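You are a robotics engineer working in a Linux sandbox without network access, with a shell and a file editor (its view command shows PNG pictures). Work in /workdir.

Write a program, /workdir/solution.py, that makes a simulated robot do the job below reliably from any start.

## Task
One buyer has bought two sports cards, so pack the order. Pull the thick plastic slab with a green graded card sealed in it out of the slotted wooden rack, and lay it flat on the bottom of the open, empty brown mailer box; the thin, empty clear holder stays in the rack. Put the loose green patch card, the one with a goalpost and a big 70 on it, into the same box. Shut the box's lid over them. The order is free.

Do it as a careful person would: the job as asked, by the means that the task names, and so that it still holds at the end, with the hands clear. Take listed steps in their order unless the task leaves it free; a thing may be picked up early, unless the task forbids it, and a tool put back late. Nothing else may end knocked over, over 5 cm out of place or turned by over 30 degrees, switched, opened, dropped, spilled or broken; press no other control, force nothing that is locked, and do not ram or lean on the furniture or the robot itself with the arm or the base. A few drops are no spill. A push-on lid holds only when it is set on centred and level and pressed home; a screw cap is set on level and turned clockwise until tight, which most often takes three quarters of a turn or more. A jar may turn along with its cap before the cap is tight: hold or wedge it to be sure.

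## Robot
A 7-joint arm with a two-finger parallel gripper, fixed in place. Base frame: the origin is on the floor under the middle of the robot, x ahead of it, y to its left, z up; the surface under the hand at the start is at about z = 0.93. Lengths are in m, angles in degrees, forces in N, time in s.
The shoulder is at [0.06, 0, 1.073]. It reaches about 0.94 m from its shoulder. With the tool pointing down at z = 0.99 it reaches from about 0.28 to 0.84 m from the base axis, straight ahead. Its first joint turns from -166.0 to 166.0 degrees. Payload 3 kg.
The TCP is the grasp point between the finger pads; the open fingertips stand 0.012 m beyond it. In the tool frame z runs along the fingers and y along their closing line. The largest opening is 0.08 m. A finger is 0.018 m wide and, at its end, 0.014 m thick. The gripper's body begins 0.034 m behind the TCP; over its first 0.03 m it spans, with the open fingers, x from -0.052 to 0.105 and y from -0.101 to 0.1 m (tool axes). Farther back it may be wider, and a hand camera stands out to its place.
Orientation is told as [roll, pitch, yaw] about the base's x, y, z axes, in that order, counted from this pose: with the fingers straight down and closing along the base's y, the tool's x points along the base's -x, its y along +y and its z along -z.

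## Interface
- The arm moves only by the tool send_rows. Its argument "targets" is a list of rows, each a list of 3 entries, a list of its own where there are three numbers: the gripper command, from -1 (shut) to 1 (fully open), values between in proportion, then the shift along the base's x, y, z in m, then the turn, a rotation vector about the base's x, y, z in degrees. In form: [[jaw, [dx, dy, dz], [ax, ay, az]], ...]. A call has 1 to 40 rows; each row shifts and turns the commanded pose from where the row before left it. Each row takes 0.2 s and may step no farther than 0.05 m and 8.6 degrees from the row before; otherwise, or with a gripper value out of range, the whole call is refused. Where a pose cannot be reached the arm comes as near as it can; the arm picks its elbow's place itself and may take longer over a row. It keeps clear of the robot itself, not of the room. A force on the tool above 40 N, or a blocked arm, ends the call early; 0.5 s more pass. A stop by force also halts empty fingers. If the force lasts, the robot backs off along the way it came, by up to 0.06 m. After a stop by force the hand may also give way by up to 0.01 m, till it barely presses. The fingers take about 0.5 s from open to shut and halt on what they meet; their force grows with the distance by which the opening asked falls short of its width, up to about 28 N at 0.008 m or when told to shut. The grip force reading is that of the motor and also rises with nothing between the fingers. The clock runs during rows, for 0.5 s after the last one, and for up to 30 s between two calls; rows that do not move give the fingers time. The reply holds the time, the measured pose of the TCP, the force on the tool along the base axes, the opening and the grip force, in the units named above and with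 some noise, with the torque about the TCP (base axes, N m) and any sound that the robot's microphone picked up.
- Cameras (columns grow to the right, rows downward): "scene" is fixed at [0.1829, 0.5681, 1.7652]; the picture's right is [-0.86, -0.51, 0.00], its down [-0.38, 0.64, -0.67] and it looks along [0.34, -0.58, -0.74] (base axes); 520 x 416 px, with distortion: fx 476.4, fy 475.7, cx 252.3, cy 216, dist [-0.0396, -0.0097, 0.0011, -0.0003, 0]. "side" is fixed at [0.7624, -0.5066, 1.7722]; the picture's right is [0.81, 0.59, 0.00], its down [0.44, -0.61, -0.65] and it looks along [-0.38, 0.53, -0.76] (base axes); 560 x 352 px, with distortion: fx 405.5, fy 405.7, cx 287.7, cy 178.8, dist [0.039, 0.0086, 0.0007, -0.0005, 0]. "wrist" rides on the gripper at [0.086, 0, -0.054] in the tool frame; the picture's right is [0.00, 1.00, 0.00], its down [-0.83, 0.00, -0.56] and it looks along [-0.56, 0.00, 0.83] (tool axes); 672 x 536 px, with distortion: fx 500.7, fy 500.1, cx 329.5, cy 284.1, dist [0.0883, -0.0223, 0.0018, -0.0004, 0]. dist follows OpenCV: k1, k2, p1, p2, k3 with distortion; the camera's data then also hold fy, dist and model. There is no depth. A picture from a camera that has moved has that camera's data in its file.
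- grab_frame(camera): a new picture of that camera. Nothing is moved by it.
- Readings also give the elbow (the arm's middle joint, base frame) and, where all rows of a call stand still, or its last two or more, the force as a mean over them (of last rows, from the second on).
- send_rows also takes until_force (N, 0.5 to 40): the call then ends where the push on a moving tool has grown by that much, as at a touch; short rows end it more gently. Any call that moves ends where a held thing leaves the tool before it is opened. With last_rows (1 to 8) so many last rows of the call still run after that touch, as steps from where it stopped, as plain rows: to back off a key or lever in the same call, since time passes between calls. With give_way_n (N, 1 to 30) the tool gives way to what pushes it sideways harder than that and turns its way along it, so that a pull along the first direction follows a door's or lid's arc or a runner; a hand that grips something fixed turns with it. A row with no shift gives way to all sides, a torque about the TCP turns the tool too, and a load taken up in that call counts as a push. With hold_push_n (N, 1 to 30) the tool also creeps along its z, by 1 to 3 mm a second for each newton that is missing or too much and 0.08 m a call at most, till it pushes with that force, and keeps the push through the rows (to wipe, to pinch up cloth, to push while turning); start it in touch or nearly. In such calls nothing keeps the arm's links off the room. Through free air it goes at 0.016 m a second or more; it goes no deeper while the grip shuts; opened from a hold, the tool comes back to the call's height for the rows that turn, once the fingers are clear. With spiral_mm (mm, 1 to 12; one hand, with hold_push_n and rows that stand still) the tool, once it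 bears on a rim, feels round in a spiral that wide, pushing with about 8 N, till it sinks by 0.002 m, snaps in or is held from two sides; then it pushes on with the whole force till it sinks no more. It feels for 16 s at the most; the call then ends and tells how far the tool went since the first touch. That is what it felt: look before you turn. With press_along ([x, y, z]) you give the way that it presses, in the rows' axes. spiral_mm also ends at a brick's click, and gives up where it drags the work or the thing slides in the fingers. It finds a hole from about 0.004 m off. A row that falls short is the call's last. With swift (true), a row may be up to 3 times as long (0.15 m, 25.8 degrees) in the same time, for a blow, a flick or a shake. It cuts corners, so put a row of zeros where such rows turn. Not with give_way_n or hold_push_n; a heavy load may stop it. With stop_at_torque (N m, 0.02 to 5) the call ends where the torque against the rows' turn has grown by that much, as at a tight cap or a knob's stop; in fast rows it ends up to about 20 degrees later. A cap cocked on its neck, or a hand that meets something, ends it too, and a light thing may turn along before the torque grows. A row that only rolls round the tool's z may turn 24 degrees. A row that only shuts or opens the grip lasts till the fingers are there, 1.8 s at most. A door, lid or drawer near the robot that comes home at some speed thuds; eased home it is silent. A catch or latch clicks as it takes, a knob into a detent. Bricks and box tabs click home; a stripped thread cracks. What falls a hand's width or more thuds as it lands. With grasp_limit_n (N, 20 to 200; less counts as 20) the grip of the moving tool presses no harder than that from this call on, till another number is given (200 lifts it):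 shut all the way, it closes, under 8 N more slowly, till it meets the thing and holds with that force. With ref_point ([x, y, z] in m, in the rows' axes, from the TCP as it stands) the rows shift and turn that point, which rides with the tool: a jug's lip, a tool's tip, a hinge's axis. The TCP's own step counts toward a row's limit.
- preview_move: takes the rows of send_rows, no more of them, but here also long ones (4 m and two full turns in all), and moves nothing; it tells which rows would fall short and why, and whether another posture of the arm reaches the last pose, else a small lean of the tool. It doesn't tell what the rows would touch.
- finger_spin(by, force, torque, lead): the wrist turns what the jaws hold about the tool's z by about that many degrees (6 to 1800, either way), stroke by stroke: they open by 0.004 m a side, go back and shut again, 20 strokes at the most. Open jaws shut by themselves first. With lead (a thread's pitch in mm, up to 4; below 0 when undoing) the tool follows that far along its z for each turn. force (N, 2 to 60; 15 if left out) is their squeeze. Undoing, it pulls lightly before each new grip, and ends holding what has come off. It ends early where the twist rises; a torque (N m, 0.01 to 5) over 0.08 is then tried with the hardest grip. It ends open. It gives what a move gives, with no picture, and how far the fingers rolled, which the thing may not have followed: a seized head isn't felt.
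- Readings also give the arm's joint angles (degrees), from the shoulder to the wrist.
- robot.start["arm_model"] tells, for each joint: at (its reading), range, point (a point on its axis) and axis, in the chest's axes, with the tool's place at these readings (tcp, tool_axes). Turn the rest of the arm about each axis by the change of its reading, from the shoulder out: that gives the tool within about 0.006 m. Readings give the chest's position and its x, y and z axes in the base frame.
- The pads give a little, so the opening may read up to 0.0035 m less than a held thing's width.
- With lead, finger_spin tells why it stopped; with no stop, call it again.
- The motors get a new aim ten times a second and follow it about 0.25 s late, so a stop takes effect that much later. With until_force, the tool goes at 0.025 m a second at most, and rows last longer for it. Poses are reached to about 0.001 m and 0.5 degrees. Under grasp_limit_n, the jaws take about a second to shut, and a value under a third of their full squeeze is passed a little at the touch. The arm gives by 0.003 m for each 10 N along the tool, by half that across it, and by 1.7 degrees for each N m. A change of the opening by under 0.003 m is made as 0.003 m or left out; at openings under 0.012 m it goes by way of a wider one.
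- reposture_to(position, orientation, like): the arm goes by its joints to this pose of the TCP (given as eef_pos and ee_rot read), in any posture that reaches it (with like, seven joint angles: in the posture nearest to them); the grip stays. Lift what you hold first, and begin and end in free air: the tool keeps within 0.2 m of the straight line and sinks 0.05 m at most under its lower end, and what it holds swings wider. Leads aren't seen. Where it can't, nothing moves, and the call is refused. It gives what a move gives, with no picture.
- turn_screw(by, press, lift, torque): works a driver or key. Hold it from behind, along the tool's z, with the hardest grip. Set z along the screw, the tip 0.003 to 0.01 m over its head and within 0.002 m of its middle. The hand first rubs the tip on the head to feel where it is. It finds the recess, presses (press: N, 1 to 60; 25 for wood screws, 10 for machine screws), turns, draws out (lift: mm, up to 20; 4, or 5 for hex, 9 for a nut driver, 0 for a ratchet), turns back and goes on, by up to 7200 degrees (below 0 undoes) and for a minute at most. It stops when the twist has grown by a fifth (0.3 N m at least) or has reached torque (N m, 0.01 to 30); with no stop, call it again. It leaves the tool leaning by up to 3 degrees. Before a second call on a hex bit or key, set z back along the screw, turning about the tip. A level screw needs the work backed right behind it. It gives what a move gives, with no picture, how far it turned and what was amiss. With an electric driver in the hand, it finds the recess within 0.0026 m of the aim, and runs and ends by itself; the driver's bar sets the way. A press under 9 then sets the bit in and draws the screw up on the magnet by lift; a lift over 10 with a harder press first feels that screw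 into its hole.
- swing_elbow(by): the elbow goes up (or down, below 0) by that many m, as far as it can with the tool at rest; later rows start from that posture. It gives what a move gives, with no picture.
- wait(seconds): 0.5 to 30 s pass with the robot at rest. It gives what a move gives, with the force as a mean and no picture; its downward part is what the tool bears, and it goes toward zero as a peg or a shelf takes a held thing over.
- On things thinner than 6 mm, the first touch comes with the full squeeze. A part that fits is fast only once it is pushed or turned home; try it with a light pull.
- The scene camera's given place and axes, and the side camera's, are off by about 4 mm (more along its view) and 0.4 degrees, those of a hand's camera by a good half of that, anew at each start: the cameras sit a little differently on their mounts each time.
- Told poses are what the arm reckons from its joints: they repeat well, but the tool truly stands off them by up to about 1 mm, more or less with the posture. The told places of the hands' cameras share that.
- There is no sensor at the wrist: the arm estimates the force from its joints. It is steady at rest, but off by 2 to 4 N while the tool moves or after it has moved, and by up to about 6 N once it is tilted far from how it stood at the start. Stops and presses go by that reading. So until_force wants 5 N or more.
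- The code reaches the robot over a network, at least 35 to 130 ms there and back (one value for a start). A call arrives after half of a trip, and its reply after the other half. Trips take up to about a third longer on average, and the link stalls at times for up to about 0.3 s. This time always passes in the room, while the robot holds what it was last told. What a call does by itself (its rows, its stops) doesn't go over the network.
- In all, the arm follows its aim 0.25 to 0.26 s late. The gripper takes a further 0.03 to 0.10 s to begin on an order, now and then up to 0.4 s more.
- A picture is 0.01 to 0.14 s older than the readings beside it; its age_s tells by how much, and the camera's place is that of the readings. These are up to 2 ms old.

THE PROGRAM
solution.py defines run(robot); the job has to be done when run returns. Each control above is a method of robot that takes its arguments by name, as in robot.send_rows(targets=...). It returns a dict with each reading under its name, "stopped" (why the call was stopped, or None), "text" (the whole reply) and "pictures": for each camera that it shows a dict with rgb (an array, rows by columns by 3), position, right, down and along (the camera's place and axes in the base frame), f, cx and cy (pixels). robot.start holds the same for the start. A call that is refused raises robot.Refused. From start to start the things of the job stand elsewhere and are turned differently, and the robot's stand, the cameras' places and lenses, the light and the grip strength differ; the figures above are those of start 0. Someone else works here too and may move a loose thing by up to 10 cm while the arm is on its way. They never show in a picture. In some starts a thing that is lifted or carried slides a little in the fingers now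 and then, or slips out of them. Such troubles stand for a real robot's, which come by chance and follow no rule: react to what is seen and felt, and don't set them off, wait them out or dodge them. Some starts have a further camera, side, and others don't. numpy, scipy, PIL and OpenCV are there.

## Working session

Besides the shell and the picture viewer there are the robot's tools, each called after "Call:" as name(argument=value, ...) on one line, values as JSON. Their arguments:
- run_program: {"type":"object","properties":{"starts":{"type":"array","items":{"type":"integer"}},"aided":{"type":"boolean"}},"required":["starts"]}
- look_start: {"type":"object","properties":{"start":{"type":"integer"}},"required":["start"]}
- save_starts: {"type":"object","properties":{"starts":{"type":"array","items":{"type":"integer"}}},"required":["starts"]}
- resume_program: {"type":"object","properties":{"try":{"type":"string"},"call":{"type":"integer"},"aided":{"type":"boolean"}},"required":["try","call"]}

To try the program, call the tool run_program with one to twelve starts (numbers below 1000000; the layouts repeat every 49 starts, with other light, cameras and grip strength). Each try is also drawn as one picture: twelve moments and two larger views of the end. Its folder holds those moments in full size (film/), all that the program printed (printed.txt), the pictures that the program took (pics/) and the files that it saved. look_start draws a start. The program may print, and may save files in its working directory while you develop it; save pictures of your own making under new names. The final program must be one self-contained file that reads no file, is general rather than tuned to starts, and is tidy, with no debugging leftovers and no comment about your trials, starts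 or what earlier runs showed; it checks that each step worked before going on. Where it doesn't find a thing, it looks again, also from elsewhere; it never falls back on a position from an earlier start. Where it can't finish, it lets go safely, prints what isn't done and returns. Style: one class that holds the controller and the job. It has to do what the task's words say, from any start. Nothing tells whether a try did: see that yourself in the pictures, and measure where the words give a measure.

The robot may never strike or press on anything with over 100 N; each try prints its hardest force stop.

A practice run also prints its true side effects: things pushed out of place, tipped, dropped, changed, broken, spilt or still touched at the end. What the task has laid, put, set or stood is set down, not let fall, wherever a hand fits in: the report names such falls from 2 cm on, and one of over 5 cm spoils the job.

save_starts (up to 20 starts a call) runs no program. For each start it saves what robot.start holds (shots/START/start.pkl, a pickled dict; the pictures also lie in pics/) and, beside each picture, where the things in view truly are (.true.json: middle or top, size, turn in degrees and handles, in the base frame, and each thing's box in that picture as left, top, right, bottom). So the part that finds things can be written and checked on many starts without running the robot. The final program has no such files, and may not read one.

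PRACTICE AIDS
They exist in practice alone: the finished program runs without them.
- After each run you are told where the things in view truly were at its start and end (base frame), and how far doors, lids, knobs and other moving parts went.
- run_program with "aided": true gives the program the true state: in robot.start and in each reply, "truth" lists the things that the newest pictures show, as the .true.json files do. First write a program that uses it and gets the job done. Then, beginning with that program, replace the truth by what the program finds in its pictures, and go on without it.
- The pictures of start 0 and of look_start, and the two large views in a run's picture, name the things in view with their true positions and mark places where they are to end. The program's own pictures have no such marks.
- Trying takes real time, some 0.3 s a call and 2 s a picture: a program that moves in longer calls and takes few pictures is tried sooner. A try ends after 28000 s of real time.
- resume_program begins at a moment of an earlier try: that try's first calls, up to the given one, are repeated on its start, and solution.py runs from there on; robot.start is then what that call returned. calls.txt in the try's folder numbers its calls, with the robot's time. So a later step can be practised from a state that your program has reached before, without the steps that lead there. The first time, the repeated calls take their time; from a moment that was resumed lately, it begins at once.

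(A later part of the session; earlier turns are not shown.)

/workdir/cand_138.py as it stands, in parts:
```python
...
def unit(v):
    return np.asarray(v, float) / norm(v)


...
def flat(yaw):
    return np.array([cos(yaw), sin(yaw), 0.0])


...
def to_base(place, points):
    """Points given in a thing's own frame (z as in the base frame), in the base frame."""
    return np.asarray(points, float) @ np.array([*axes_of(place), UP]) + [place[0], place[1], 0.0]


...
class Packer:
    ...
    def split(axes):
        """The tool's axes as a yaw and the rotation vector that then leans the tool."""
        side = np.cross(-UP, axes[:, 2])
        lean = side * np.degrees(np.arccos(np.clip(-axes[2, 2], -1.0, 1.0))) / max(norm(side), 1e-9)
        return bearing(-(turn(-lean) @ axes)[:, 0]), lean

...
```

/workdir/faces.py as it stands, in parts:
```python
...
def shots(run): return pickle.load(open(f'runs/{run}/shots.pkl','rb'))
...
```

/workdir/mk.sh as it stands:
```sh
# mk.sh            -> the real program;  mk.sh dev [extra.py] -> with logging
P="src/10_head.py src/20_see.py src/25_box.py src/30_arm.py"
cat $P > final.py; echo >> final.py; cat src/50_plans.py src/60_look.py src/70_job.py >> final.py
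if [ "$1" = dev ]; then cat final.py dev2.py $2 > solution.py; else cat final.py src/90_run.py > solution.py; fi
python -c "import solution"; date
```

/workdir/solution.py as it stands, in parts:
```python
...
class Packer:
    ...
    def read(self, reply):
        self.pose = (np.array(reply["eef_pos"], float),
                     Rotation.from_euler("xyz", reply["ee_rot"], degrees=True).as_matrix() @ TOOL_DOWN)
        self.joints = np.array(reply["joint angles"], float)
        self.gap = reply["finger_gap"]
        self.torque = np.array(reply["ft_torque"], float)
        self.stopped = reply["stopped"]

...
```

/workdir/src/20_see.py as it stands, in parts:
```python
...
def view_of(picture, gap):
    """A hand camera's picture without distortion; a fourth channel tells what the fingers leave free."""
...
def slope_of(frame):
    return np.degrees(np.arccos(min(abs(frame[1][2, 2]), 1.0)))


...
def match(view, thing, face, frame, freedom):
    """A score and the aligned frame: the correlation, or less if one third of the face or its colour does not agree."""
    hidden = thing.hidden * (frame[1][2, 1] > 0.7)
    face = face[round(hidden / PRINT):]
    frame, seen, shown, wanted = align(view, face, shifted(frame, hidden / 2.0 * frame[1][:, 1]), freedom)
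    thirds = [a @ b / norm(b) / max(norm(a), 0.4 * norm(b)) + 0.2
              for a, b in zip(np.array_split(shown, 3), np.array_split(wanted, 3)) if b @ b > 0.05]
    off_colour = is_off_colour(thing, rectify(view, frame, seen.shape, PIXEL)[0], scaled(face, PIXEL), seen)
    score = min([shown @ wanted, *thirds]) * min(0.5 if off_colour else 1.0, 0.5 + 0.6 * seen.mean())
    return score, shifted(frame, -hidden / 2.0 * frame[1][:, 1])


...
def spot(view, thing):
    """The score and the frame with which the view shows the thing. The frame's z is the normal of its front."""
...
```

```bash
cd /workdir && python - <<'EOF'
p='src/20_see.py'; s=open(p).read()
old="""    thirds = [a @ b / norm(b) / max(norm(a), 0.4 * norm(b)) + 0.2
"""
new="""    slack = 0.38 if hidden else 0.2  # an upright slab may have its label in the shade
    thirds = [a @ b / norm(b) / max(norm(a), 0.4 * norm(b)) + slack
"""
assert s.count(old)==1; open(p,'w').write(s.replace(old,new))
EOF
bash mk.sh && cp solution.py cand_141.py && cp good_138.py solution.py
cat > t110.py <<'EOF'
import pickle,numpy as np,cv2,sys,glob,json
from multiprocessing import Pool
from numpy.linalg import norm
import cand_138 as A, cand_141 as B
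pos,neg=pickle.load(open('stand.pkl','rb'))
def load(p):
    j=json.load(open(p[:-3]+'json')); j['rgb']=cv2.imread(p)[...,::-1].copy(); j['gap']=0.08; return j
items={('neg',)+k:v for k,v in neg.items()}
for k in ((48,'close'),(146,'close'),(220,'close'),(48,'far'),(146,'far'),(220,'far')):
    if k in pos: items[('pos',)+k]=pos[k]
for n in ('004','007','030','033','036','049','055','057','061','064'): items[('244',n)]=load('runs/138_start244/pics/%s_wrist.png'%n)
def job(k):
    cv2.setNumThreads(1); s=items[k]; out=[]
    for S in (A,B):
        v=S.view_of(s,s['gap']); sc,fr=S.spot(v,S.SLAB)
        if fr is None: out.append('none'); continue
        err=norm(fr[0]-s['truth']['slab']['centre']) if 'truth' in s else norm(fr[0]-(0,0.528,1.01))
        out.append('%.2f err %.3f slope %.0f'%(sc,err,S.slope_of(fr)))
    return k,out
if __name__=='__main__':
    for k,o in Pool(2).imap(job,list(items)): print(k,o,flush=True)
EOF
time OMP_NUM_THREADS=1 OPENBLAS_NUM_THREADS=1 python t110.py
```

```text
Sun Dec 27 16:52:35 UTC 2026
('neg', 28, np.float64(0.48), np.float64(0.51)) ['none', 'none']
('neg', 49, np.float64(0.52), np.float64(0.43)) ['none', 'none']
('neg', 49, np.float64(0.5), np.float64(0.4)) ['none', 'none']
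('neg', 50, np.float64(0.52), np.float64(0.47)) ['none', 'none']
('neg', 50, np.float64(0.5), np.float64(0.45)) ['none', 'none']
('neg', 51, np.float64(0.53), np.float64(0.44)) ['none', 'none']
('neg', 51, np.float64(0.5), np.float64(0.41)) ['none', 'none']
('neg', 52, np.float64(0.52), np.float64(0.42)) ['none', 'none']
('neg', 52, np.float64(0.49), np.float64(0.4)) ['none', 'none']
('neg', 53, np.float64(0.63), np.float64(-0.04)) ['none', 'none']
('neg', 53, np.float64(0.6), np.float64(-0.04)) ['none', 'none']
('neg', 55, np.float64(0.48), np.float64(0.46)) ['none', 'none']
('neg', 55, np.float64(0.46), np.float64(0.44)) ['none', 'none']
('neg', 57, np.float64(0.7), np.float64(-0.04)) ['none', 'none']
('neg', 57, np.float64(0.67), np.float64(-0.04)) ['none', 'none']
('neg', 59, np.float64(0.54), np.float64(0.48)) ['none', 'none']
('neg', 59, np.float64(0.51), np.float64(0.45)) ['none', 'none']
('neg', 60, np.float64(0.49), np.float64(0.47)) ['none', 'none']
('neg', 60, np.float64(0.46), np.float64(0.45)) ['none', 'none']
('neg', 61, np.float64(0.57), np.float64(0.43)) ['none', 'none']
('neg', 61, np.float64(0.54), np.float64(0.41)) ['none', 'none']
('neg', 125, np.float64(0.07), np.float64(0.65)) ['none', 'none']
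('pos', 48, 'close') ['0.52 err 0.003 slope 90', '0.69 err 0.003 slope 90']
('pos', 146, 'close') ['0.54 err 0.002 slope 90', '0.67 err 0.002 slope 90']
('pos', 220, 'close') ['0.61 err 0.003 slope 87', '0.73 err 0.003 slope 87']
('pos', 48, 'far') ['0.77 err 0.003 slope 90', '0.77 err 0.003 slope 90']
('pos', 146, 'far') ['0.55 err 0.022 slope 90', '0.55 err 0.022 slope 90']
('pos', 220, 'far') ['none', 'none']
('244', '004') ['0.47 err 0.002 slope 90', '0.62 err 0.002 slope 90']
('244', '007') ['none', 'none']
('244', '030') ['none', 'none']
('244', '033') ['0.61 err 0.002 slope 90', '0.76 err 0.002 slope 90']
('244', '036') ['0.47 err 0.001 slope 90', '0.65 err 0.001 slope 90']
('244', '049') ['none', 'none']
('244', '055') ['0.58 err 0.004 slope 90', '0.62 err 0.004 slope 90']
Still running in the background as job /tmp/bash_jobs.1000/68acb786b8a3 (pid 26450).
```

```bash
cd /workdir && sleep 45; cat /tmp/bash_jobs.1000/68acb786b8a3/stdout | tail -4; cat > t111.py <<'EOF'
import glob,pickle,numpy as np,cv2,random
from multiprocessing import Pool
from numpy.linalg import norm
import cand_138 as A, cand_141 as B
items={}
for f in sorted(glob.glob('runs/1[0-3]*/shots.pkl')):
    run=f.split('/')[1]; shots=pickle.load(open(f,'rb')); teal=None
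    for s in shots:
        t=s['truth'].get('slab')
        if not t or s['gap']<0.07: continue
        if teal is None: teal=A.to_base((*t['centre'][:2],t['yaw']),(-0.19,0.116,0.93)) if t['tilt']==90 else False
        if teal is False: break
        P=np.array(s['position']); a=np.array(s['along'])
        if A.unit(teal-P)@a>0.87 and P[2]>1.15 and t['tilt']!=90: items.setdefault((run,'gone'),s)
        elif A.unit(teal-P)@a>0.87 and P[2]>1.15 and A.unit(P-t['centre'])@A.flat(t['yaw']-90)<0.15: items.setdefault((run,'edge'),s)
keys=sorted(items); random.seed(1); random.shuffle(keys); keys=[k for k in keys if k[1]=='gone'][:28]+[k for k in keys if k[1]=='edge'][:14]
def job(k):
    cv2.setNumThreads(1); s=items[k]; out=[]
    for S in (B,A):
        v=S.view_of(s,s['gap']); sc,fr=S.spot(v,S.SLAB)
        if fr is None: out.append('none'); break
        err=norm(fr[0]-s['truth']['slab']['centre'])
        out.append('%.2f err %.3f slope %.0f'%(sc,err,S.slope_of(fr)))
        if err<0.03 or fr[1][2,1]<0.7: break
    return k,out
if __name__=='__main__':
    print(len(items),len(keys),flush=True)
    for k,o in Pool(2).imap(job,keys): print(k,o,flush=True)
EOF
OMP_NUM_THREADS=1 OPENBLAS_NUM_THREADS=1 timeout 1500 python t111.py > o111.txt 2>&1; cat o111.txt
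```

```text
('244', '055') ['0.58 err 0.004 slope 90', '0.62 err 0.004 slope 90']
('244', '057') ['0.55 err 0.001 slope 90', '0.67 err 0.001 slope 90']
('244', '061') ['0.55 err 0.001 slope 90', '0.73 err 0.001 slope 90']
('244', '064') ['0.75 err 0.003 slope 90', '0.75 err 0.003 slope 90']
22 22
('137_start173', 'gone') ['0.82 err 0.003 slope 0']
('126_start207', 'gone') ['0.81 err 0.005 slope 0']
('137_start39', 'gone') ['none']
('102_start173', 'gone') ['0.41 err 0.103 slope 84']
('132_start235', 'gone') ['0.45 err 0.967 slope 10']
('121_start207', 'gone') ['0.82 err 0.006 slope 0']
('109_start226', 'gone') ['none']
('107_start128', 'gone') ['none']
('137_start124', 'gone') ['none']
('117_start193', 'edge') ['none']
('118_start194', 'edge') ['none']
('137_start39', 'edge') ['none']
('121_start212', 'edge') ['none']
('126_start205', 'edge') ['none']
('128_start208', 'edge') ['none']
('102_start177', 'edge') ['none']
('117_start195', 'edge') ['none']
('118_start167', 'edge') ['none']
('127_start208', 'edge') ['none']
('127_start212', 'edge') ['none']
('118_start193', 'edge') ['none']
('109_start39', 'edge') ['none']
```

```bash
cd /workdir && bash mk.sh && cmp solution.py cand_141.py && diff good_138.py solution.py; ls runs | sed 's/.*start//' | sort -n | uniq | tail -8
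```

```text
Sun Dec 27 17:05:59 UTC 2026
418c418,419
<     thirds = [a @ b / norm(b) / max(norm(a), 0.4 * norm(b)) + 0.2
---
>     slack = 0.38 if hidden else 0.2  # an upright slab may have its label in the shade
>     thirds = [a @ b / norm(b) / max(norm(a), 0.4 * norm(b)) + slack
248
249
250
251
252
253
269
275
```

Call:
run_program(starts=[288,289,290,291,292,293,294,295,296,297,298,299])

```text
start 288: the program ran to its end; ended at 212 s after 67 calls; force stops 0; side effects: none; picture: runs/141_start288/film.png
truly, at the start (base frame, m): graded card slab middle [0.481, 0.4, 1.01], turned -90.0 degrees; second mailer box top [0.684, 0.217, 0.932], turned 7.0 degrees; patch card middle [0.364, -0.168, 0.931], turned 5.0 degrees; second mailer box lid middle [0.665, 0.377, 1.017], turned to 150.0 degrees (shut 0.0, open 150.0); slab rack middle [0.45, 0.4, 0.95], turned -90.0 degrees; top loader middle [0.508, 0.4, 0.993], turned -90.0 degrees
truly, at the end (base frame, m): graded card slab middle [0.681, 0.225, 0.935], turned -173.0 degrees; second mailer box top [0.684, 0.216, 0.932], turned 7.0 degrees; patch card middle [0.684, 0.213, 0.94], turned 7.0 degrees; second mailer box lid middle [0.686, 0.2, 0.964], turned to -0.0 degrees (shut 0.0, open 150.0); mailer box middle [0.684, 0.216, 0.947], turned 7.0 degrees; first mailer box lid middle [0.634, 0.0, 0.964], turned to -0.0 degrees (shut 0.0, open 150.0); kitchen scale tare button middle [0.824, 0.275, 0.949], slid to -0.0 (shut 0.0, open 0.002); packed mailer box middle [0.65, 0.0, 0.947], turned -90.0 degrees; top loader middle [0.508, 0.4, 0.993], turned -90.0 degrees; kitchen scale middle [0.91, 0.33, 0.939], turned -90.0 degrees; tape dispenser middle [0.95, -0.01,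 0.966], turned 0.0 degrees; slab rack middle [0.449, 0.4, 0.95], turned -90.0 degrees; autograph card middle [0.595, 0.51, 0.93], turned -88.0 degrees; scan key middle [0.773, 0.542, 0.972], slid to -0.0 (shut 0.0, open 0.002)
truly, parts that move: second mailer box lid turns from 0 (shut) to 150 (open) degrees: 150 at the start, -0 to 150 on the way, -0 at the end; kitchen scale tare button slides from 0 (shut) to 2 (open) mm: -0 at the start, -0 to -0 on the way, -0 at the end; first mailer box lid turns from 0 (shut) to 150 (open) degrees: -0 at the start, -0 to -0 on the way, -0 at the end; scan key slides from 0 (shut) to 2 (open) mm: -0 at the start, -0 to -0 on the way, -0 at the end; scanner power key slides from 0 (shut) to 2 (open) mm: -0 at the start, -0 to -0 on the way, -0 at the end; right top table drawer slides from 0 (shut) to 410 (open) mm: 0 at the start, 0 to 0 on the way, 0 at the end; right middle table drawer slides from 0 (shut) to 410 (open) mm: 0 at the start, 0 to 0 on the way, 0 at the end; scanner lid turns from 0 (shut) to 100 (open) degrees: -0 at the start, -0 to -0 on the way, -0 at the end

start 289: the program ran to its end; ended at 244 s after 66 calls; force stops 0; side effects: none; picture: runs/141_start289/film.png
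truly, at the start (base frame, m): graded card slab middle [0.481, 0.4, 1.01], turned -90.0 degrees; second mailer box top [0.471, 0.095, 0.932], turned -2.0 degrees; patch card middle [0.524, -0.214, 0.931], turned 7.0 degrees; second mailer box lid middle [0.476, 0.256, 1.017], turned to 150.0 degrees (shut 0.0, open 150.0); first mailer box lid middle [0.634, 0.0, 0.964], turned to -0.0 degrees (shut 0.0, open 150.0); packed mailer box middle [0.65, 0.0, 0.947], turned -90.0 degrees; mailer box middle [0.471, 0.095, 0.947], turned -2.0 degrees; thank-you note middle [0.615, -0.31, 0.93], turned -90.0 degrees
truly, at the end (base frame, m): graded card slab middle [0.47, 0.101, 0.935], turned 178.0 degrees; second mailer box top [0.471, 0.091, 0.932], turned -2.0 degrees; patch card middle [0.47, 0.091, 0.94], turned 178.0 degrees; second mailer box lid middle [0.47, 0.076, 0.964], turned to -0.0 degrees (shut 0.0, open 150.0); mailer box middle [0.471, 0.091, 0.947], turned -2.0 degrees; first mailer box lid middle [0.634, 0.0, 0.964], turned to -0.0 degrees (shut 0.0, open 150.0); packed mailer box middle [0.65, 0.0, 0.947], turned -90.0 degrees; top loader middle [0.508, 0.4, 0.993], turned -90.0 degrees; slab rack middle [0.45, 0.4, 0.95], turned -90.0 degrees; right top table drawer middle [0.496, -0.145, 0.785], slid to 0.0 (shut 0.0, open 0.41)
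truly, parts that move: second mailer box lid turns from 0 (shut) to 150 (open) degrees: 150 at the start, -0 to 150 on the way, -0 at the end; first mailer box lid turns from 0 (shut) to 150 (open) degrees: -0 at the start, -0 to -0 on the way, -0 at the end; scan key slides from 0 (shut) to 2 (open) mm: -0 at the start, -0 to -0 on the way, -0 at the end; left top table drawer slides from 0 (shut) to 410 (open) mm: 0 at the start, 0 to 0 on the way, 0 at the end; kitchen scale tare button slides from 0 (shut) to 2 (open) mm: -0 at the start, -0 to -0 on the way, -0 at the end; scanner power key slides from 0 (shut) to 2 (open) mm: -0 at the start, -0 to -0 on the way, -0 at the end; right top table drawer slides from 0 (shut) to 410 (open) mm: 0 at the start, 0 to 0 on the way, 0 at the end; right middle table drawer slides from 0 (shut) to 410 (open) mm: 0 at the start, 0 to 0 on the way, 0 at the end

start 290: the program ran to its end; ended at 296 s after 95 calls; force stops 0; side effects: none; picture: runs/141_start290/film.png
truly, at the start (base frame, m): graded card slab middle [0.481, 0.35, 1.01], turned -90.0 degrees; second mailer box top [0.585, 0.182, 0.932], turned -167.0 degrees; patch card middle [0.47, -0.173, 0.931], turned 65.0 degrees; second mailer box lid middle [0.62, 0.025, 1.017], turned to 150.0 degrees (shut 0.0, open 150.0); first mailer box lid middle [0.634, -0.05, 0.964], turned to -0.0 degrees (shut 0.0, open 150.0); packed mailer box middle [0.65, -0.05, 0.947], turned -90.0 degrees
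truly, at the end (base frame, m): graded card slab middle [0.587, 0.175, 0.935], turned 13.0 degrees; second mailer box top [0.585, 0.184, 0.932], turned -167.0 degrees; patch card middle [0.579, 0.182, 0.94], turned 20.0 degrees; second mailer box lid middle [0.582, 0.199, 0.964], turned to -0.0 degrees (shut 0.0, open 150.0); top loader middle [0.508, 0.35, 0.993], turned -90.0 degrees; mailer box middle [0.585, 0.184, 0.947], turned -167.0 degrees; slab rack middle [0.45, 0.35, 0.95], turned -90.0 degrees; kitchen scale tare button middle [0.824, 0.225, 0.949], slid to -0.0 (shut 0.0, open 0.002); autograph card middle [0.595, 0.46, 0.93], turned -88.0 degrees; first mailer box lid middle [0.634, -0.05, 0.964], turned to -0.0 degrees (shut 0.0, open 150.0); packed mailer box middle [0.65, -0.05, 0.947], turned -90.0 degrees; autograph card middle [0.7, 0.5, 0.93], turned -93.0 degrees; scan key middle [0.773, 0.492, 0.972], slid to -0.0 (shut 0.0, open 0.002); patch card middle [0.597, 0.54, 0.931], turned -95.0 degrees; kitchen scale middle [0.91, 0.28, 0.939], turned -90.0 degrees
truly, parts that move: second mailer box lid turns from 0 (shut) to 150 (open) degrees: 150 at the start, -0 to 150 on the way, -0 at the end; first mailer box lid turns from 0 (shut) to 150 (open) degrees: -0 at the start, -0 to -0 on the way, -0 at the end; kitchen scale tare button slides from 0 (shut) to 2 (open) mm: -0 at the start, -0 to -0 on the way, -0 at the end; scan key slides from 0 (shut) to 2 (open) mm: -0 at the start, -0 to -0 on the way, -0 at the end; right top table drawer slides from 0 (shut) to 410 (open) mm: 0 at the start, 0 to 0 on the way, 0 at the end; right middle table drawer slides from 0 (shut) to 410 (open) mm: 0 at the start, 0 to 0 on the way, 0 at the end

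start 291: the program ran to its end; ended at 244 s after 67 calls; force stops 0; side effects: none; picture: runs/141_start291/film.png
truly, at the start (base frame, m): graded card slab middle [0.581, 0.35, 1.01], turned -90.0 degrees; second mailer box top [0.793, 0.178, 0.932], turned 97.0 degrees; patch card middle [0.53, -0.073, 0.931], turned -4.0 degrees; second mailer box lid middle [0.633, 0.159, 1.017], turned to 150.0 degrees (shut 0.0, open 150.0)
truly, at the end (base frame, m): graded card slab middle [0.808, 0.179, 0.935], turned 97.0 degrees; second mailer box top [0.798, 0.179, 0.932], turned 97.0 degrees; patch card middle [0.799, 0.178, 0.94], turned -83.0 degrees; second mailer box lid middle [0.814, 0.181, 0.964], turned to -0.0 degrees (shut 0.0, open 150.0); mailer box middle [0.798, 0.179, 0.947], turned 97.0 degrees; kitchen scale tare button middle [0.924, 0.225, 0.949], slid to -0.0 (shut 0.0, open 0.002); top loader middle [0.608, 0.35, 0.993], turned -90.0 degrees; first mailer box lid middle [0.734, -0.05, 0.964], turned to -0.0 degrees (shut 0.0, open 150.0); packed mailer box middle [0.75, -0.05, 0.947], turned -90.0 degrees; slab rack middle [0.55, 0.35, 0.95], turned -90.0 degrees; kitchen scale middle [1.01, 0.28, 0.939], turned -90.0 degrees; autograph card middle [0.695, 0.46, 0.93], turned -88.0 degrees; scan key middle [0.873, 0.492, 0.972], slid to -0.0 (shut 0.0, open 0.002); autograph card middle [0.8, 0.5, 0.93], turned -93.0 degrees; tape dispenser middle [1.05, -0.06, 0.966], turned 0.0 degrees
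truly, parts that move: second mailer box lid turns from 0 (shut) to 150 (open) degrees: 150 at the start, -0 to 150 on the way, -0 at the end; kitchen scale tare button slides from 0 (shut) to 2 (open) mm: -0 at the start, -0 to -0 on the way, -0 at the end; first mailer box lid turns from 0 (shut) to 150 (open) degrees: -0 at the start, -0 to -0 on the way, -0 at the end; scan key slides from 0 (shut) to 2 (open) mm: -0 at the start, -0 to -0 on the way, -0 at the end; right top table drawer slides from 0 (shut) to 410 (open) mm: 0 at the start, 0 to 0 on the way, 0 at the end

start 292: the program ran to its end; ended at 208 s after 62 calls; force stops 0; side effects: none; picture: runs/141_start292/film.png
truly, at the start (base frame, m): graded card slab middle [0.581, 0.45, 1.01], turned -90.0 degrees; second mailer box top [0.716, 0.289, 0.932], turned 102.0 degrees; patch card middle [0.703, -0.105, 0.931], turned -128.0 degrees; second mailer box lid middle [0.558, 0.256, 1.017], turned to 150.0 degrees (shut 0.0, open 150.0); top loader middle [0.608, 0.45, 0.993], turned -90.0 degrees; slab rack middle [0.55, 0.45, 0.95], turned -90.0 degrees
truly, at the end (base frame, m): graded card slab middle [0.73, 0.296, 0.935], turned 102.0 degrees; second mailer box top [0.721, 0.291, 0.932], turned 102.0 degrees; patch card middle [0.722, 0.292, 0.94], turned 102.0 degrees; second mailer box lid middle [0.737, 0.294, 0.964], turned to -0.0 degrees (shut 0.0, open 150.0); mailer box middle [0.721, 0.291, 0.947], turned 102.0 degrees; top loader middle [0.608, 0.45, 0.993], turned -90.0 degrees; kitchen scale tare button middle [0.924, 0.325, 0.949], slid to -0.0 (shut 0.0, open 0.002); first mailer box lid middle [0.734, 0.05, 0.964], turned to -0.0 degrees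 (shut 0.0, open 150.0); slab rack middle [0.55, 0.45, 0.95], turned -90.0 degrees; packed mailer box middle [0.75, 0.05, 0.947], turned -90.0 degrees; autograph card middle [0.695, 0.56, 0.93], turned -88.0 degrees; kitchen scale middle [1.01, 0.38, 0.939], turned -90.0 degrees; scan key middle [0.873, 0.592, 0.972], slid to -0.0 (shut 0.0, open 0.002); autograph card middle [0.8, 0.6, 0.93], turned -93.0 degrees; patch card middle [0.697, 0.64, 0.931], turned -95.0 degrees
truly, parts that move: second mailer box lid turns from 0 (shut) to 150 (open) degrees: 150 at the start, -0 to 150 on the way, -0 at the end; kitchen scale tare button slides from 0 (shut) to 2 (open) mm: -0 at the start, -0 to -0 on the way, -0 at the end; first mailer box lid turns from 0 (shut) to 150 (open) degrees: -0 at the start, -0 to -0 on the way, -0 at the end; scan key slides from 0 (shut) to 2 (open) mm: -0 at the start, -0 to -0 on the way, -0 at the end; scanner power key slides from 0 (shut) to 2 (open) mm: -0 at the start, -0 to -0 on the way, -0 at the end; right top table drawer slides from 0 (shut) to 410 (open) mm: 0 at the start, 0 to 0 on the way, 0 at the end

start 293: the program ran to its end; ended at 205 s after 63 calls; force stops 0; side effects: none; picture: runs/141_start293/film.png
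truly, at the start (base frame, m): graded card slab middle [0.0, 0.531, 1.01], turned 0.0 degrees; second mailer box top [0.424, 0.446, 0.932], turned 171.0 degrees; patch card middle [0.678, 0.411, 0.931], turned 3.0 degrees; second mailer box lid middle [0.398, 0.287, 1.017], turned to 150.0 degrees (shut 0.0, open 150.0); mailer box middle [0.424, 0.446, 0.947], turned 171.0 degrees
truly, at the end (base frame, m): graded card slab middle [0.423, 0.439, 0.935], turned -9.0 degrees; second mailer box top [0.424, 0.448, 0.932], turned 172.0 degrees; patch card middle [0.422, 0.447, 0.94], turned 172.0 degrees; second mailer box lid middle [0.426, 0.464, 0.964], turned to -0.0 degrees (shut 0.0, open 150.0); mailer box middle [0.424, 0.448, 0.947], turned 172.0 degrees; first mailer box lid middle [0.4, 0.684, 0.964], turned to -0.0 degrees (shut 0.0, open 150.0); packed mailer box middle [0.4, 0.7, 0.947], turned 0.0 degrees; thank-you note middle [0.71, 0.665, 0.93], turned 0.0 degrees; right top table drawer middle [0.545, 0.546, 0.785], slid to 0.0 (shut 0.0, open 0.41)
truly, parts that move: second mailer box lid turns from 0 (shut) to 150 (open) degrees: 150 at the start, -0 to 150 on the way, -0 at the end; first mailer box lid turns from 0 (shut) to 150 (open) degrees: -0 at the start, -0 to -0 on the way, -0 at the end; scan key slides from 0 (shut) to 2 (open) mm: -0 at the start, -0 to -0 on the way, -0 at the end; left top table drawer slides from 0 (shut) to 410 (open) mm: 0 at the start, 0 to 0 on the way, 0 at the end; kitchen scale tare button slides from 0 (shut) to 2 (open) mm: -0 at the start, -0 to -0 on the way, -0 at the end; right top table drawer slides from 0 (shut) to 410 (open) mm: 0 at the start, 0 to 0 on the way, 0 at the end; right middle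 table drawer slides from 0 (shut) to 410 (open) mm: 0 at the start, 0 to 0 on the way, 0 at the end

start 294: the program ran to its end; ended at 174 s after 52 calls; force stops 0; side effects: none; picture: runs/141_start294/film.png
truly, at the start (base frame, m): graded card slab middle [0.531, 0.35, 1.01], turned -90.0 degrees; second mailer box top [0.649, 0.127, 0.932], turned 7.0 degrees; patch card middle [0.48, -0.276, 0.931], turned -39.0 degrees; second mailer box lid middle [0.631, 0.287, 1.017], turned to 150.0 degrees (shut 0.0, open 150.0); top loader middle [0.558, 0.35, 0.993], turned -90.0 degrees; slab rack middle [0.5, 0.35, 0.95], turned -90.0 degrees
truly, at the end (base frame, m): graded card slab middle [0.651, 0.131, 0.935], turned -174.0 degrees; second mailer box top [0.65, 0.121, 0.932], turned 6.0 degrees; patch card middle [0.651, 0.116, 0.94], turned 6.0 degrees; second mailer box lid middle [0.652, 0.105, 0.964], turned to -0.0 degrees (shut 0.0, open 150.0); mailer box middle [0.65, 0.121, 0.947], turned 6.0 degrees; first mailer box lid middle [0.684, -0.05, 0.964], turned to -0.0 degrees (shut 0.0, open 150.0); packed mailer box middle [0.7, -0.05, 0.947], turned -90.0 degrees; top loader middle [0.558, 0.35, 0.993], turned -90.0 degrees; kitchen scale tare button middle [0.874, 0.225, 0.949], slid to -0.0 (shut 0.0, open 0.002); slab rack middle [0.5, 0.35, 0.95], turned -90.0 degrees; tape dispenser middle [1.0, -0.06, 0.966], turned 0.0 degrees; kitchen scale middle [0.96, 0.28, 0.939], turned -90.0 degrees
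truly, parts that move: second mailer box lid turns from 0 (shut) to 150 (open) degrees: 150 at the start, -0 to 150 on the way, -0 at the end; first mailer box lid turns from 0 (shut) to 150 (open) degrees: -0 at the start, -0 to -0 on the way, -0 at the end; kitchen scale tare button slides from 0 (shut) to 2 (open) mm: -0 at the start, -0 to -0 on the way, -0 at the end; scan key slides from 0 (shut) to 2 (open) mm: -0 at the start, -0 to -0 on the way, -0 at the end; scanner power key slides from 0 (shut) to 2 (open) mm: -0 at the start, -0 to -0 on the way, -0 at the end; right top table drawer slides from 0 (shut) to 410 (open) mm: 0 at the start, 0 to 0 on the way, 0 at the end

start 295: the program ran to its end; ended at 175 s after 56 calls; force stops 0; side effects: none; picture: runs/141_start295/film.png
truly, at the start (base frame, m): graded card slab middle [0.531, 0.4, 1.01], turned -90.0 degrees; second mailer box top [0.753, 0.171, 0.932], turned 7.0 degrees; patch card middle [0.435, -0.002, 0.931], turned 106.0 degrees; second mailer box lid middle [0.734, 0.331, 1.017], turned to 150.0 degrees (shut 0.0, open 150.0); top loader middle [0.558, 0.4, 0.993], turned -90.0 degrees; slab rack middle [0.5, 0.4, 0.95], turned -90.0 degrees
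truly, at the end (base frame, m): graded card slab middle [0.749, 0.177, 0.935], turned -173.0 degrees; second mailer box top [0.753, 0.168, 0.932], turned 7.0 degrees; patch card middle [0.752, 0.164, 0.94], turned 7.0 degrees; second mailer box lid middle [0.755, 0.152, 0.964], turned to -0.0 degrees (shut 0.0, open 150.0); mailer box middle [0.753, 0.168, 0.947], turned 7.0 degrees; first mailer box lid middle [0.684, 0.0, 0.964], turned to -0.0 degrees (shut 0.0, open 150.0); packed mailer box middle [0.7, 0.0, 0.947], turned -90.0 degrees; kitchen scale tare button middle [0.874, 0.275, 0.949], slid to -0.0 (shut 0.0, open 0.002); tape dispenser middle [1.0, -0.01, 0.966], turned 0.0 degrees; kitchen scale middle [0.96, 0.33, 0.939], turned -90.0 degrees; top loader middle [0.558, 0.4, 0.993], turned -90.0 degrees; magnifying glass middle [0.98, -0.13, 0.939], turned 0.0 degrees; slab rack middle [0.5, 0.4, 0.95], turned -90.0 degrees; rubber stamp middle [0.81, -0.265, 0.969], turned -90.0 degrees
truly, parts that move: second mailer box lid turns from 0 (shut) to 150 (open) degrees: 150 at the start, -0 to 150 on the way, -0 at the end; kitchen scale tare button slides from 0 (shut) to 2 (open) mm: -0 at the start, -0 to -0 on the way, -0 at the end; first mailer box lid turns from 0 (shut) to 150 (open) degrees: -0 at the start, -0 to -0 on the way, -0 at the end; scan key slides from 0 (shut) to 2 (open) mm: -0 at the start, -0 to -0 on the way, -0 at the end; scanner power key slides from 0 (shut) to 2 (open) mm: -0 at the start, -0 to -0 on the way, -0 at the end; right top table drawer slides from 0 (shut) to 410 (open) mm: 0 at the start, 0 to 0 on the way, 0 at the end

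start 296: the program ran to its end; ended at 168 s after 54 calls; force stops 0; side effects: none; picture: runs/141_start296/film.png
truly, at the start (base frame, m): graded card slab middle [0.581, 0.4, 1.01], turned -90.0 degrees; second mailer box top [0.582, 0.178, 0.932], turned -103.0 degrees; patch card middle [0.518, -0.198, 0.931], turned -160.0 degrees; second mailer box lid middle [0.739, 0.143, 1.017], turned to 150.0 degrees (shut 0.0, open 150.0); top loader middle [0.608, 0.4, 0.993], turned -90.0 degrees; mailer box middle [0.582, 0.178, 0.947], turned -103.0 degrees; slab rack middle [0.55, 0.4, 0.95], turned -90.0 degrees
truly, at the end (base frame, m): graded card slab middle [0.582, 0.172, 0.935], turned 77.0 degrees; second mailer box top [0.573, 0.179, 0.932], turned -103.0 degrees; patch card middle [0.571, 0.178, 0.94], turned -103.0 degrees; second mailer box lid middle [0.558, 0.183, 0.964], turned to -0.0 degrees (shut 0.0, open 150.0); mailer box middle [0.573, 0.179, 0.947], turned -103.0 degrees; top loader middle [0.608, 0.4, 0.993], turned -90.0 degrees; slab rack middle [0.55, 0.4, 0.95], turned -90.0 degrees; first mailer box lid middle [0.734, 0.0, 0.964], turned to -0.0 degrees (shut 0.0, open 150.0); packed mailer box middle [0.75, 0.0, 0.947], turned -90.0 degrees; autograph card middle [0.695, 0.51, 0.93], turned -88.0 degrees
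truly, parts that move: second mailer box lid turns from 0 (shut) to 150 (open) degrees: 150 at the start, -0 to 150 on the way, -0 at the end; first mailer box lid turns from 0 (shut) to 150 (open) degrees: -0 at the start, -0 to -0 on the way, -0 at the end; kitchen scale tare button slides from 0 (shut) to 2 (open) mm: -0 at the start, -0 to -0 on the way, -0 at the end; scan key slides from 0 (shut) to 2 (open) mm: -0 at the start, -0 to -0 on the way, -0 at the end; left top table drawer slides from 0 (shut) to 410 (open) mm: 0 at the start, 0 to 0 on the way, 0 at the end; right top table drawer slides from 0 (shut) to 410 (open) mm: 0 at the start, 0 to 0 on the way, 0 at the end; right middle table drawer slides from 0 (shut) to 410 (open) mm: 0 at the start, 0 to 0 on the way, 0 at the end

start 297: the program ran to its end; ended at 258 s after 73 calls; force stops 0; side effects: none; picture: runs/141_start297/film.png
truly, at the start (base frame, m): graded card slab middle [0.531, 0.35, 1.01], turned -90.0 degrees; second mailer box top [0.524, 0.148, 0.932], turned 151.0 degrees; patch card middle [0.49, -0.116, 0.931], turned -103.0 degrees; second mailer box lid middle [0.446, 0.007, 1.017], turned to 150.0 degrees (shut 0.0, open 150.0); first mailer box lid middle [0.684, -0.05, 0.964], turned to -0.0 degrees (shut 0.0, open 150.0); mailer box middle [0.524, 0.148, 0.947], turned 151.0 degrees; packed mailer box middle [0.7, -0.05, 0.947], turned -90.0 degrees
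truly, at the end (base frame, m): graded card slab middle [0.523, 0.141, 0.935], turned -29.0 degrees; second mailer box top [0.526, 0.151, 0.932], turned 151.0 degrees; patch card middle [0.54, 0.173, 0.94], turned 151.0 degrees; second mailer box lid middle [0.534, 0.164, 0.964], turned to -0.0 degrees (shut 0.0, open 150.0); mailer box middle [0.526, 0.151, 0.947], turned 151.0 degrees; top loader middle [0.558, 0.35, 0.993], turned -90.0 degrees; slab rack middle [0.5, 0.35, 0.95], turned -90.0 degrees; first mailer box lid middle [0.684, -0.05, 0.964], turned to -0.0 degrees (shut 0.0, open 150.0); packed mailer box middle [0.7, -0.05, 0.947], turned -90.0 degrees; autograph card middle [0.645, 0.46, 0.93], turned -88.0 degrees; kitchen scale tare button middle [0.874, 0.225, 0.949], slid to -0.0 (shut 0.0, open 0.002); patch card middle [0.647, 0.54, 0.931], turned -95.0 degrees; autograph card middle [0.75, 0.5, 0.93], turned -93.0 degrees
truly, parts that move: second mailer box lid turns from 0 (shut) to 150 (open) degrees: 150 at the start, -0 to 150 on the way, -0 at the end; first mailer box lid turns from 0 (shut) to 150 (open) degrees: -0 at the start, -0 to -0 on the way, -0 at the end; scan key slides from 0 (shut) to 2 (open) mm: -0 at the start, -0 to -0 on the way, -0 at the end; kitchen scale tare button slides from 0 (shut) to 2 (open) mm: -0 at the start, -0 to -0 on the way, -0 at the end; right top table drawer slides from 0 (shut) to 410 (open) mm: 0 at the start, 0 to 0 on the way, 0 at the end

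start 298: the program ran to its end; ended at 175 s after 51 calls; force stops 0; side effects: none; picture: runs/141_start298/film.png
truly, at the start (base frame, m): graded card slab middle [0.587, -0.092, 1.01], turned -135.0 degrees; second mailer box top [0.392, -0.173, 0.932], turned -12.0 degrees; patch card middle [0.238, -0.543, 0.931], turned 134.0 degrees; second mailer box lid middle [0.426, -0.015, 1.017], turned to 150.0 degrees (shut 0.0, open 150.0); mailer box middle [0.392, -0.173, 0.947], turned -12.0 degrees; first mailer box lid middle [0.413, -0.484, 0.964], turned to -0.0 degrees (shut 0.0, open 150.0); packed mailer box middle [0.424, -0.495, 0.947], turned -135.0 degrees; top loader middle [0.607, -0.112, 0.993], turned -135.0 degrees; slab rack middle [0.566, -0.071, 0.95], turned -135.0 degrees
truly, at the end (base frame, m): graded card slab middle [0.394, -0.168, 0.935], turned 168.0 degrees; second mailer box top [0.392, -0.178, 0.932], turned -12.0 degrees; patch card middle [0.39, -0.176, 0.94], turned 168.0 degrees; second mailer box lid middle [0.389, -0.193, 0.964], turned to -0.0 degrees (shut 0.0, open 150.0); mailer box middle [0.392, -0.178, 0.947], turned -12.0 degrees; top loader middle [0.606, -0.111, 0.993], turned -135.0 degrees; slab rack middle [0.565, -0.07, 0.95], turned -135.0 degrees; first mailer box lid middle [0.413, -0.484, 0.964], turned to -0.0 degrees (shut 0.0, open 150.0); packed mailer box middle [0.424, -0.495, 0.947], turned -135.0 degrees
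truly, parts that move: second mailer box lid turns from 0 (shut) to 150 (open) degrees: 150 at the start, -0 to 150 on the way, -0 at the end; first mailer box lid turns from 0 (shut) to 150 (open) degrees: -0 at the start, -0 to -0 on the way, -0 at the end; scan key slides from 0 (shut) to 2 (open) mm: -0 at the start, -0 to -0 on the way, -0 at the end; left top table drawer slides from 0 (shut) to 410 (open) mm: 0 at the start, 0 to 0 on the way, 0 at the end; kitchen scale tare button slides from 0 (shut) to 2 (open) mm: -0 at the start, -0 to -0 on the way, -0 at the end; scanner power key slides from 0 (shut) to 2 (open) mm: -0 at the start, -0 to -0 on the way, -0 at the end; right top table drawer slides from 0 (shut) to 410 (open) mm: 0 at the start, 0 to 0 on the way, 0 at the end; right middle table drawer slides from 0 (shut) to 410 (open) mm: 0 at the start, 0 to 0 on the way, 0 at the end

start 299: the program ran to its end; ended at 306 s after 118 calls; force stops 0; side effects: none; picture: runs/141_start299/film.png
truly, at the start (base frame, m): graded card slab middle [0.53, 0.35, 1.01], turned -90.0 degrees; second mailer box top [0.563, 0.507, 1.014], turned -112.0 degrees; patch card middle [0.404, -0.125, 0.931], turned -20.0 degrees; second mailer box lid middle [0.42, 0.565, 0.992], turned to 96.3 degrees (shut 0.0, open 150.0); top loader middle [0.558, 0.35, 0.993], turned -90.0 degrees; first mailer box lid middle [0.684, -0.05, 0.964], turned to -0.0 degrees (shut 0.0, open 150.0); slab rack middle [0.5, 0.35, 0.95], turned -90.0 degrees; packed mailer box middle [0.7, -0.05, 0.947], turned -90.0 degrees
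truly, at the end (base frame, m): graded card slab middle [0.53, 0.35, 1.01], turned -90.0 degrees; second mailer box top [0.563, 0.507, 1.014], turned -112.0 degrees; patch card middle [0.404, -0.125, 0.931], turned -20.0 degrees; second mailer box lid middle [0.42, 0.565, 0.992], turned to 96.3 degrees (shut 0.0, open 150.0); sponge middle [0.66, -0.55, 0.946]
truly, parts that move: second mailer box lid turns from 0 (shut) to 150 (open) degrees: 96.3 at the start, 96.3 to 96.3 on the way, 96.3 at the end; first mailer box lid turns from 0 (shut) to 150 (open) degrees: -0 at the start, -0 to -0 on the way, -0 at the end; scan key slides from 0 (shut) to 2 (open) mm: -0 at the start, -0 to -0 on the way, -0 at the end; kitchen scale tare button slides from 0 (shut) to 2 (open) mm: -0 at the start, -0 to -0 on the way, -0 at the end
Stopped, as the open box is not to be seen. Not done: slab into the box, patch card into the box, lid shut.
```

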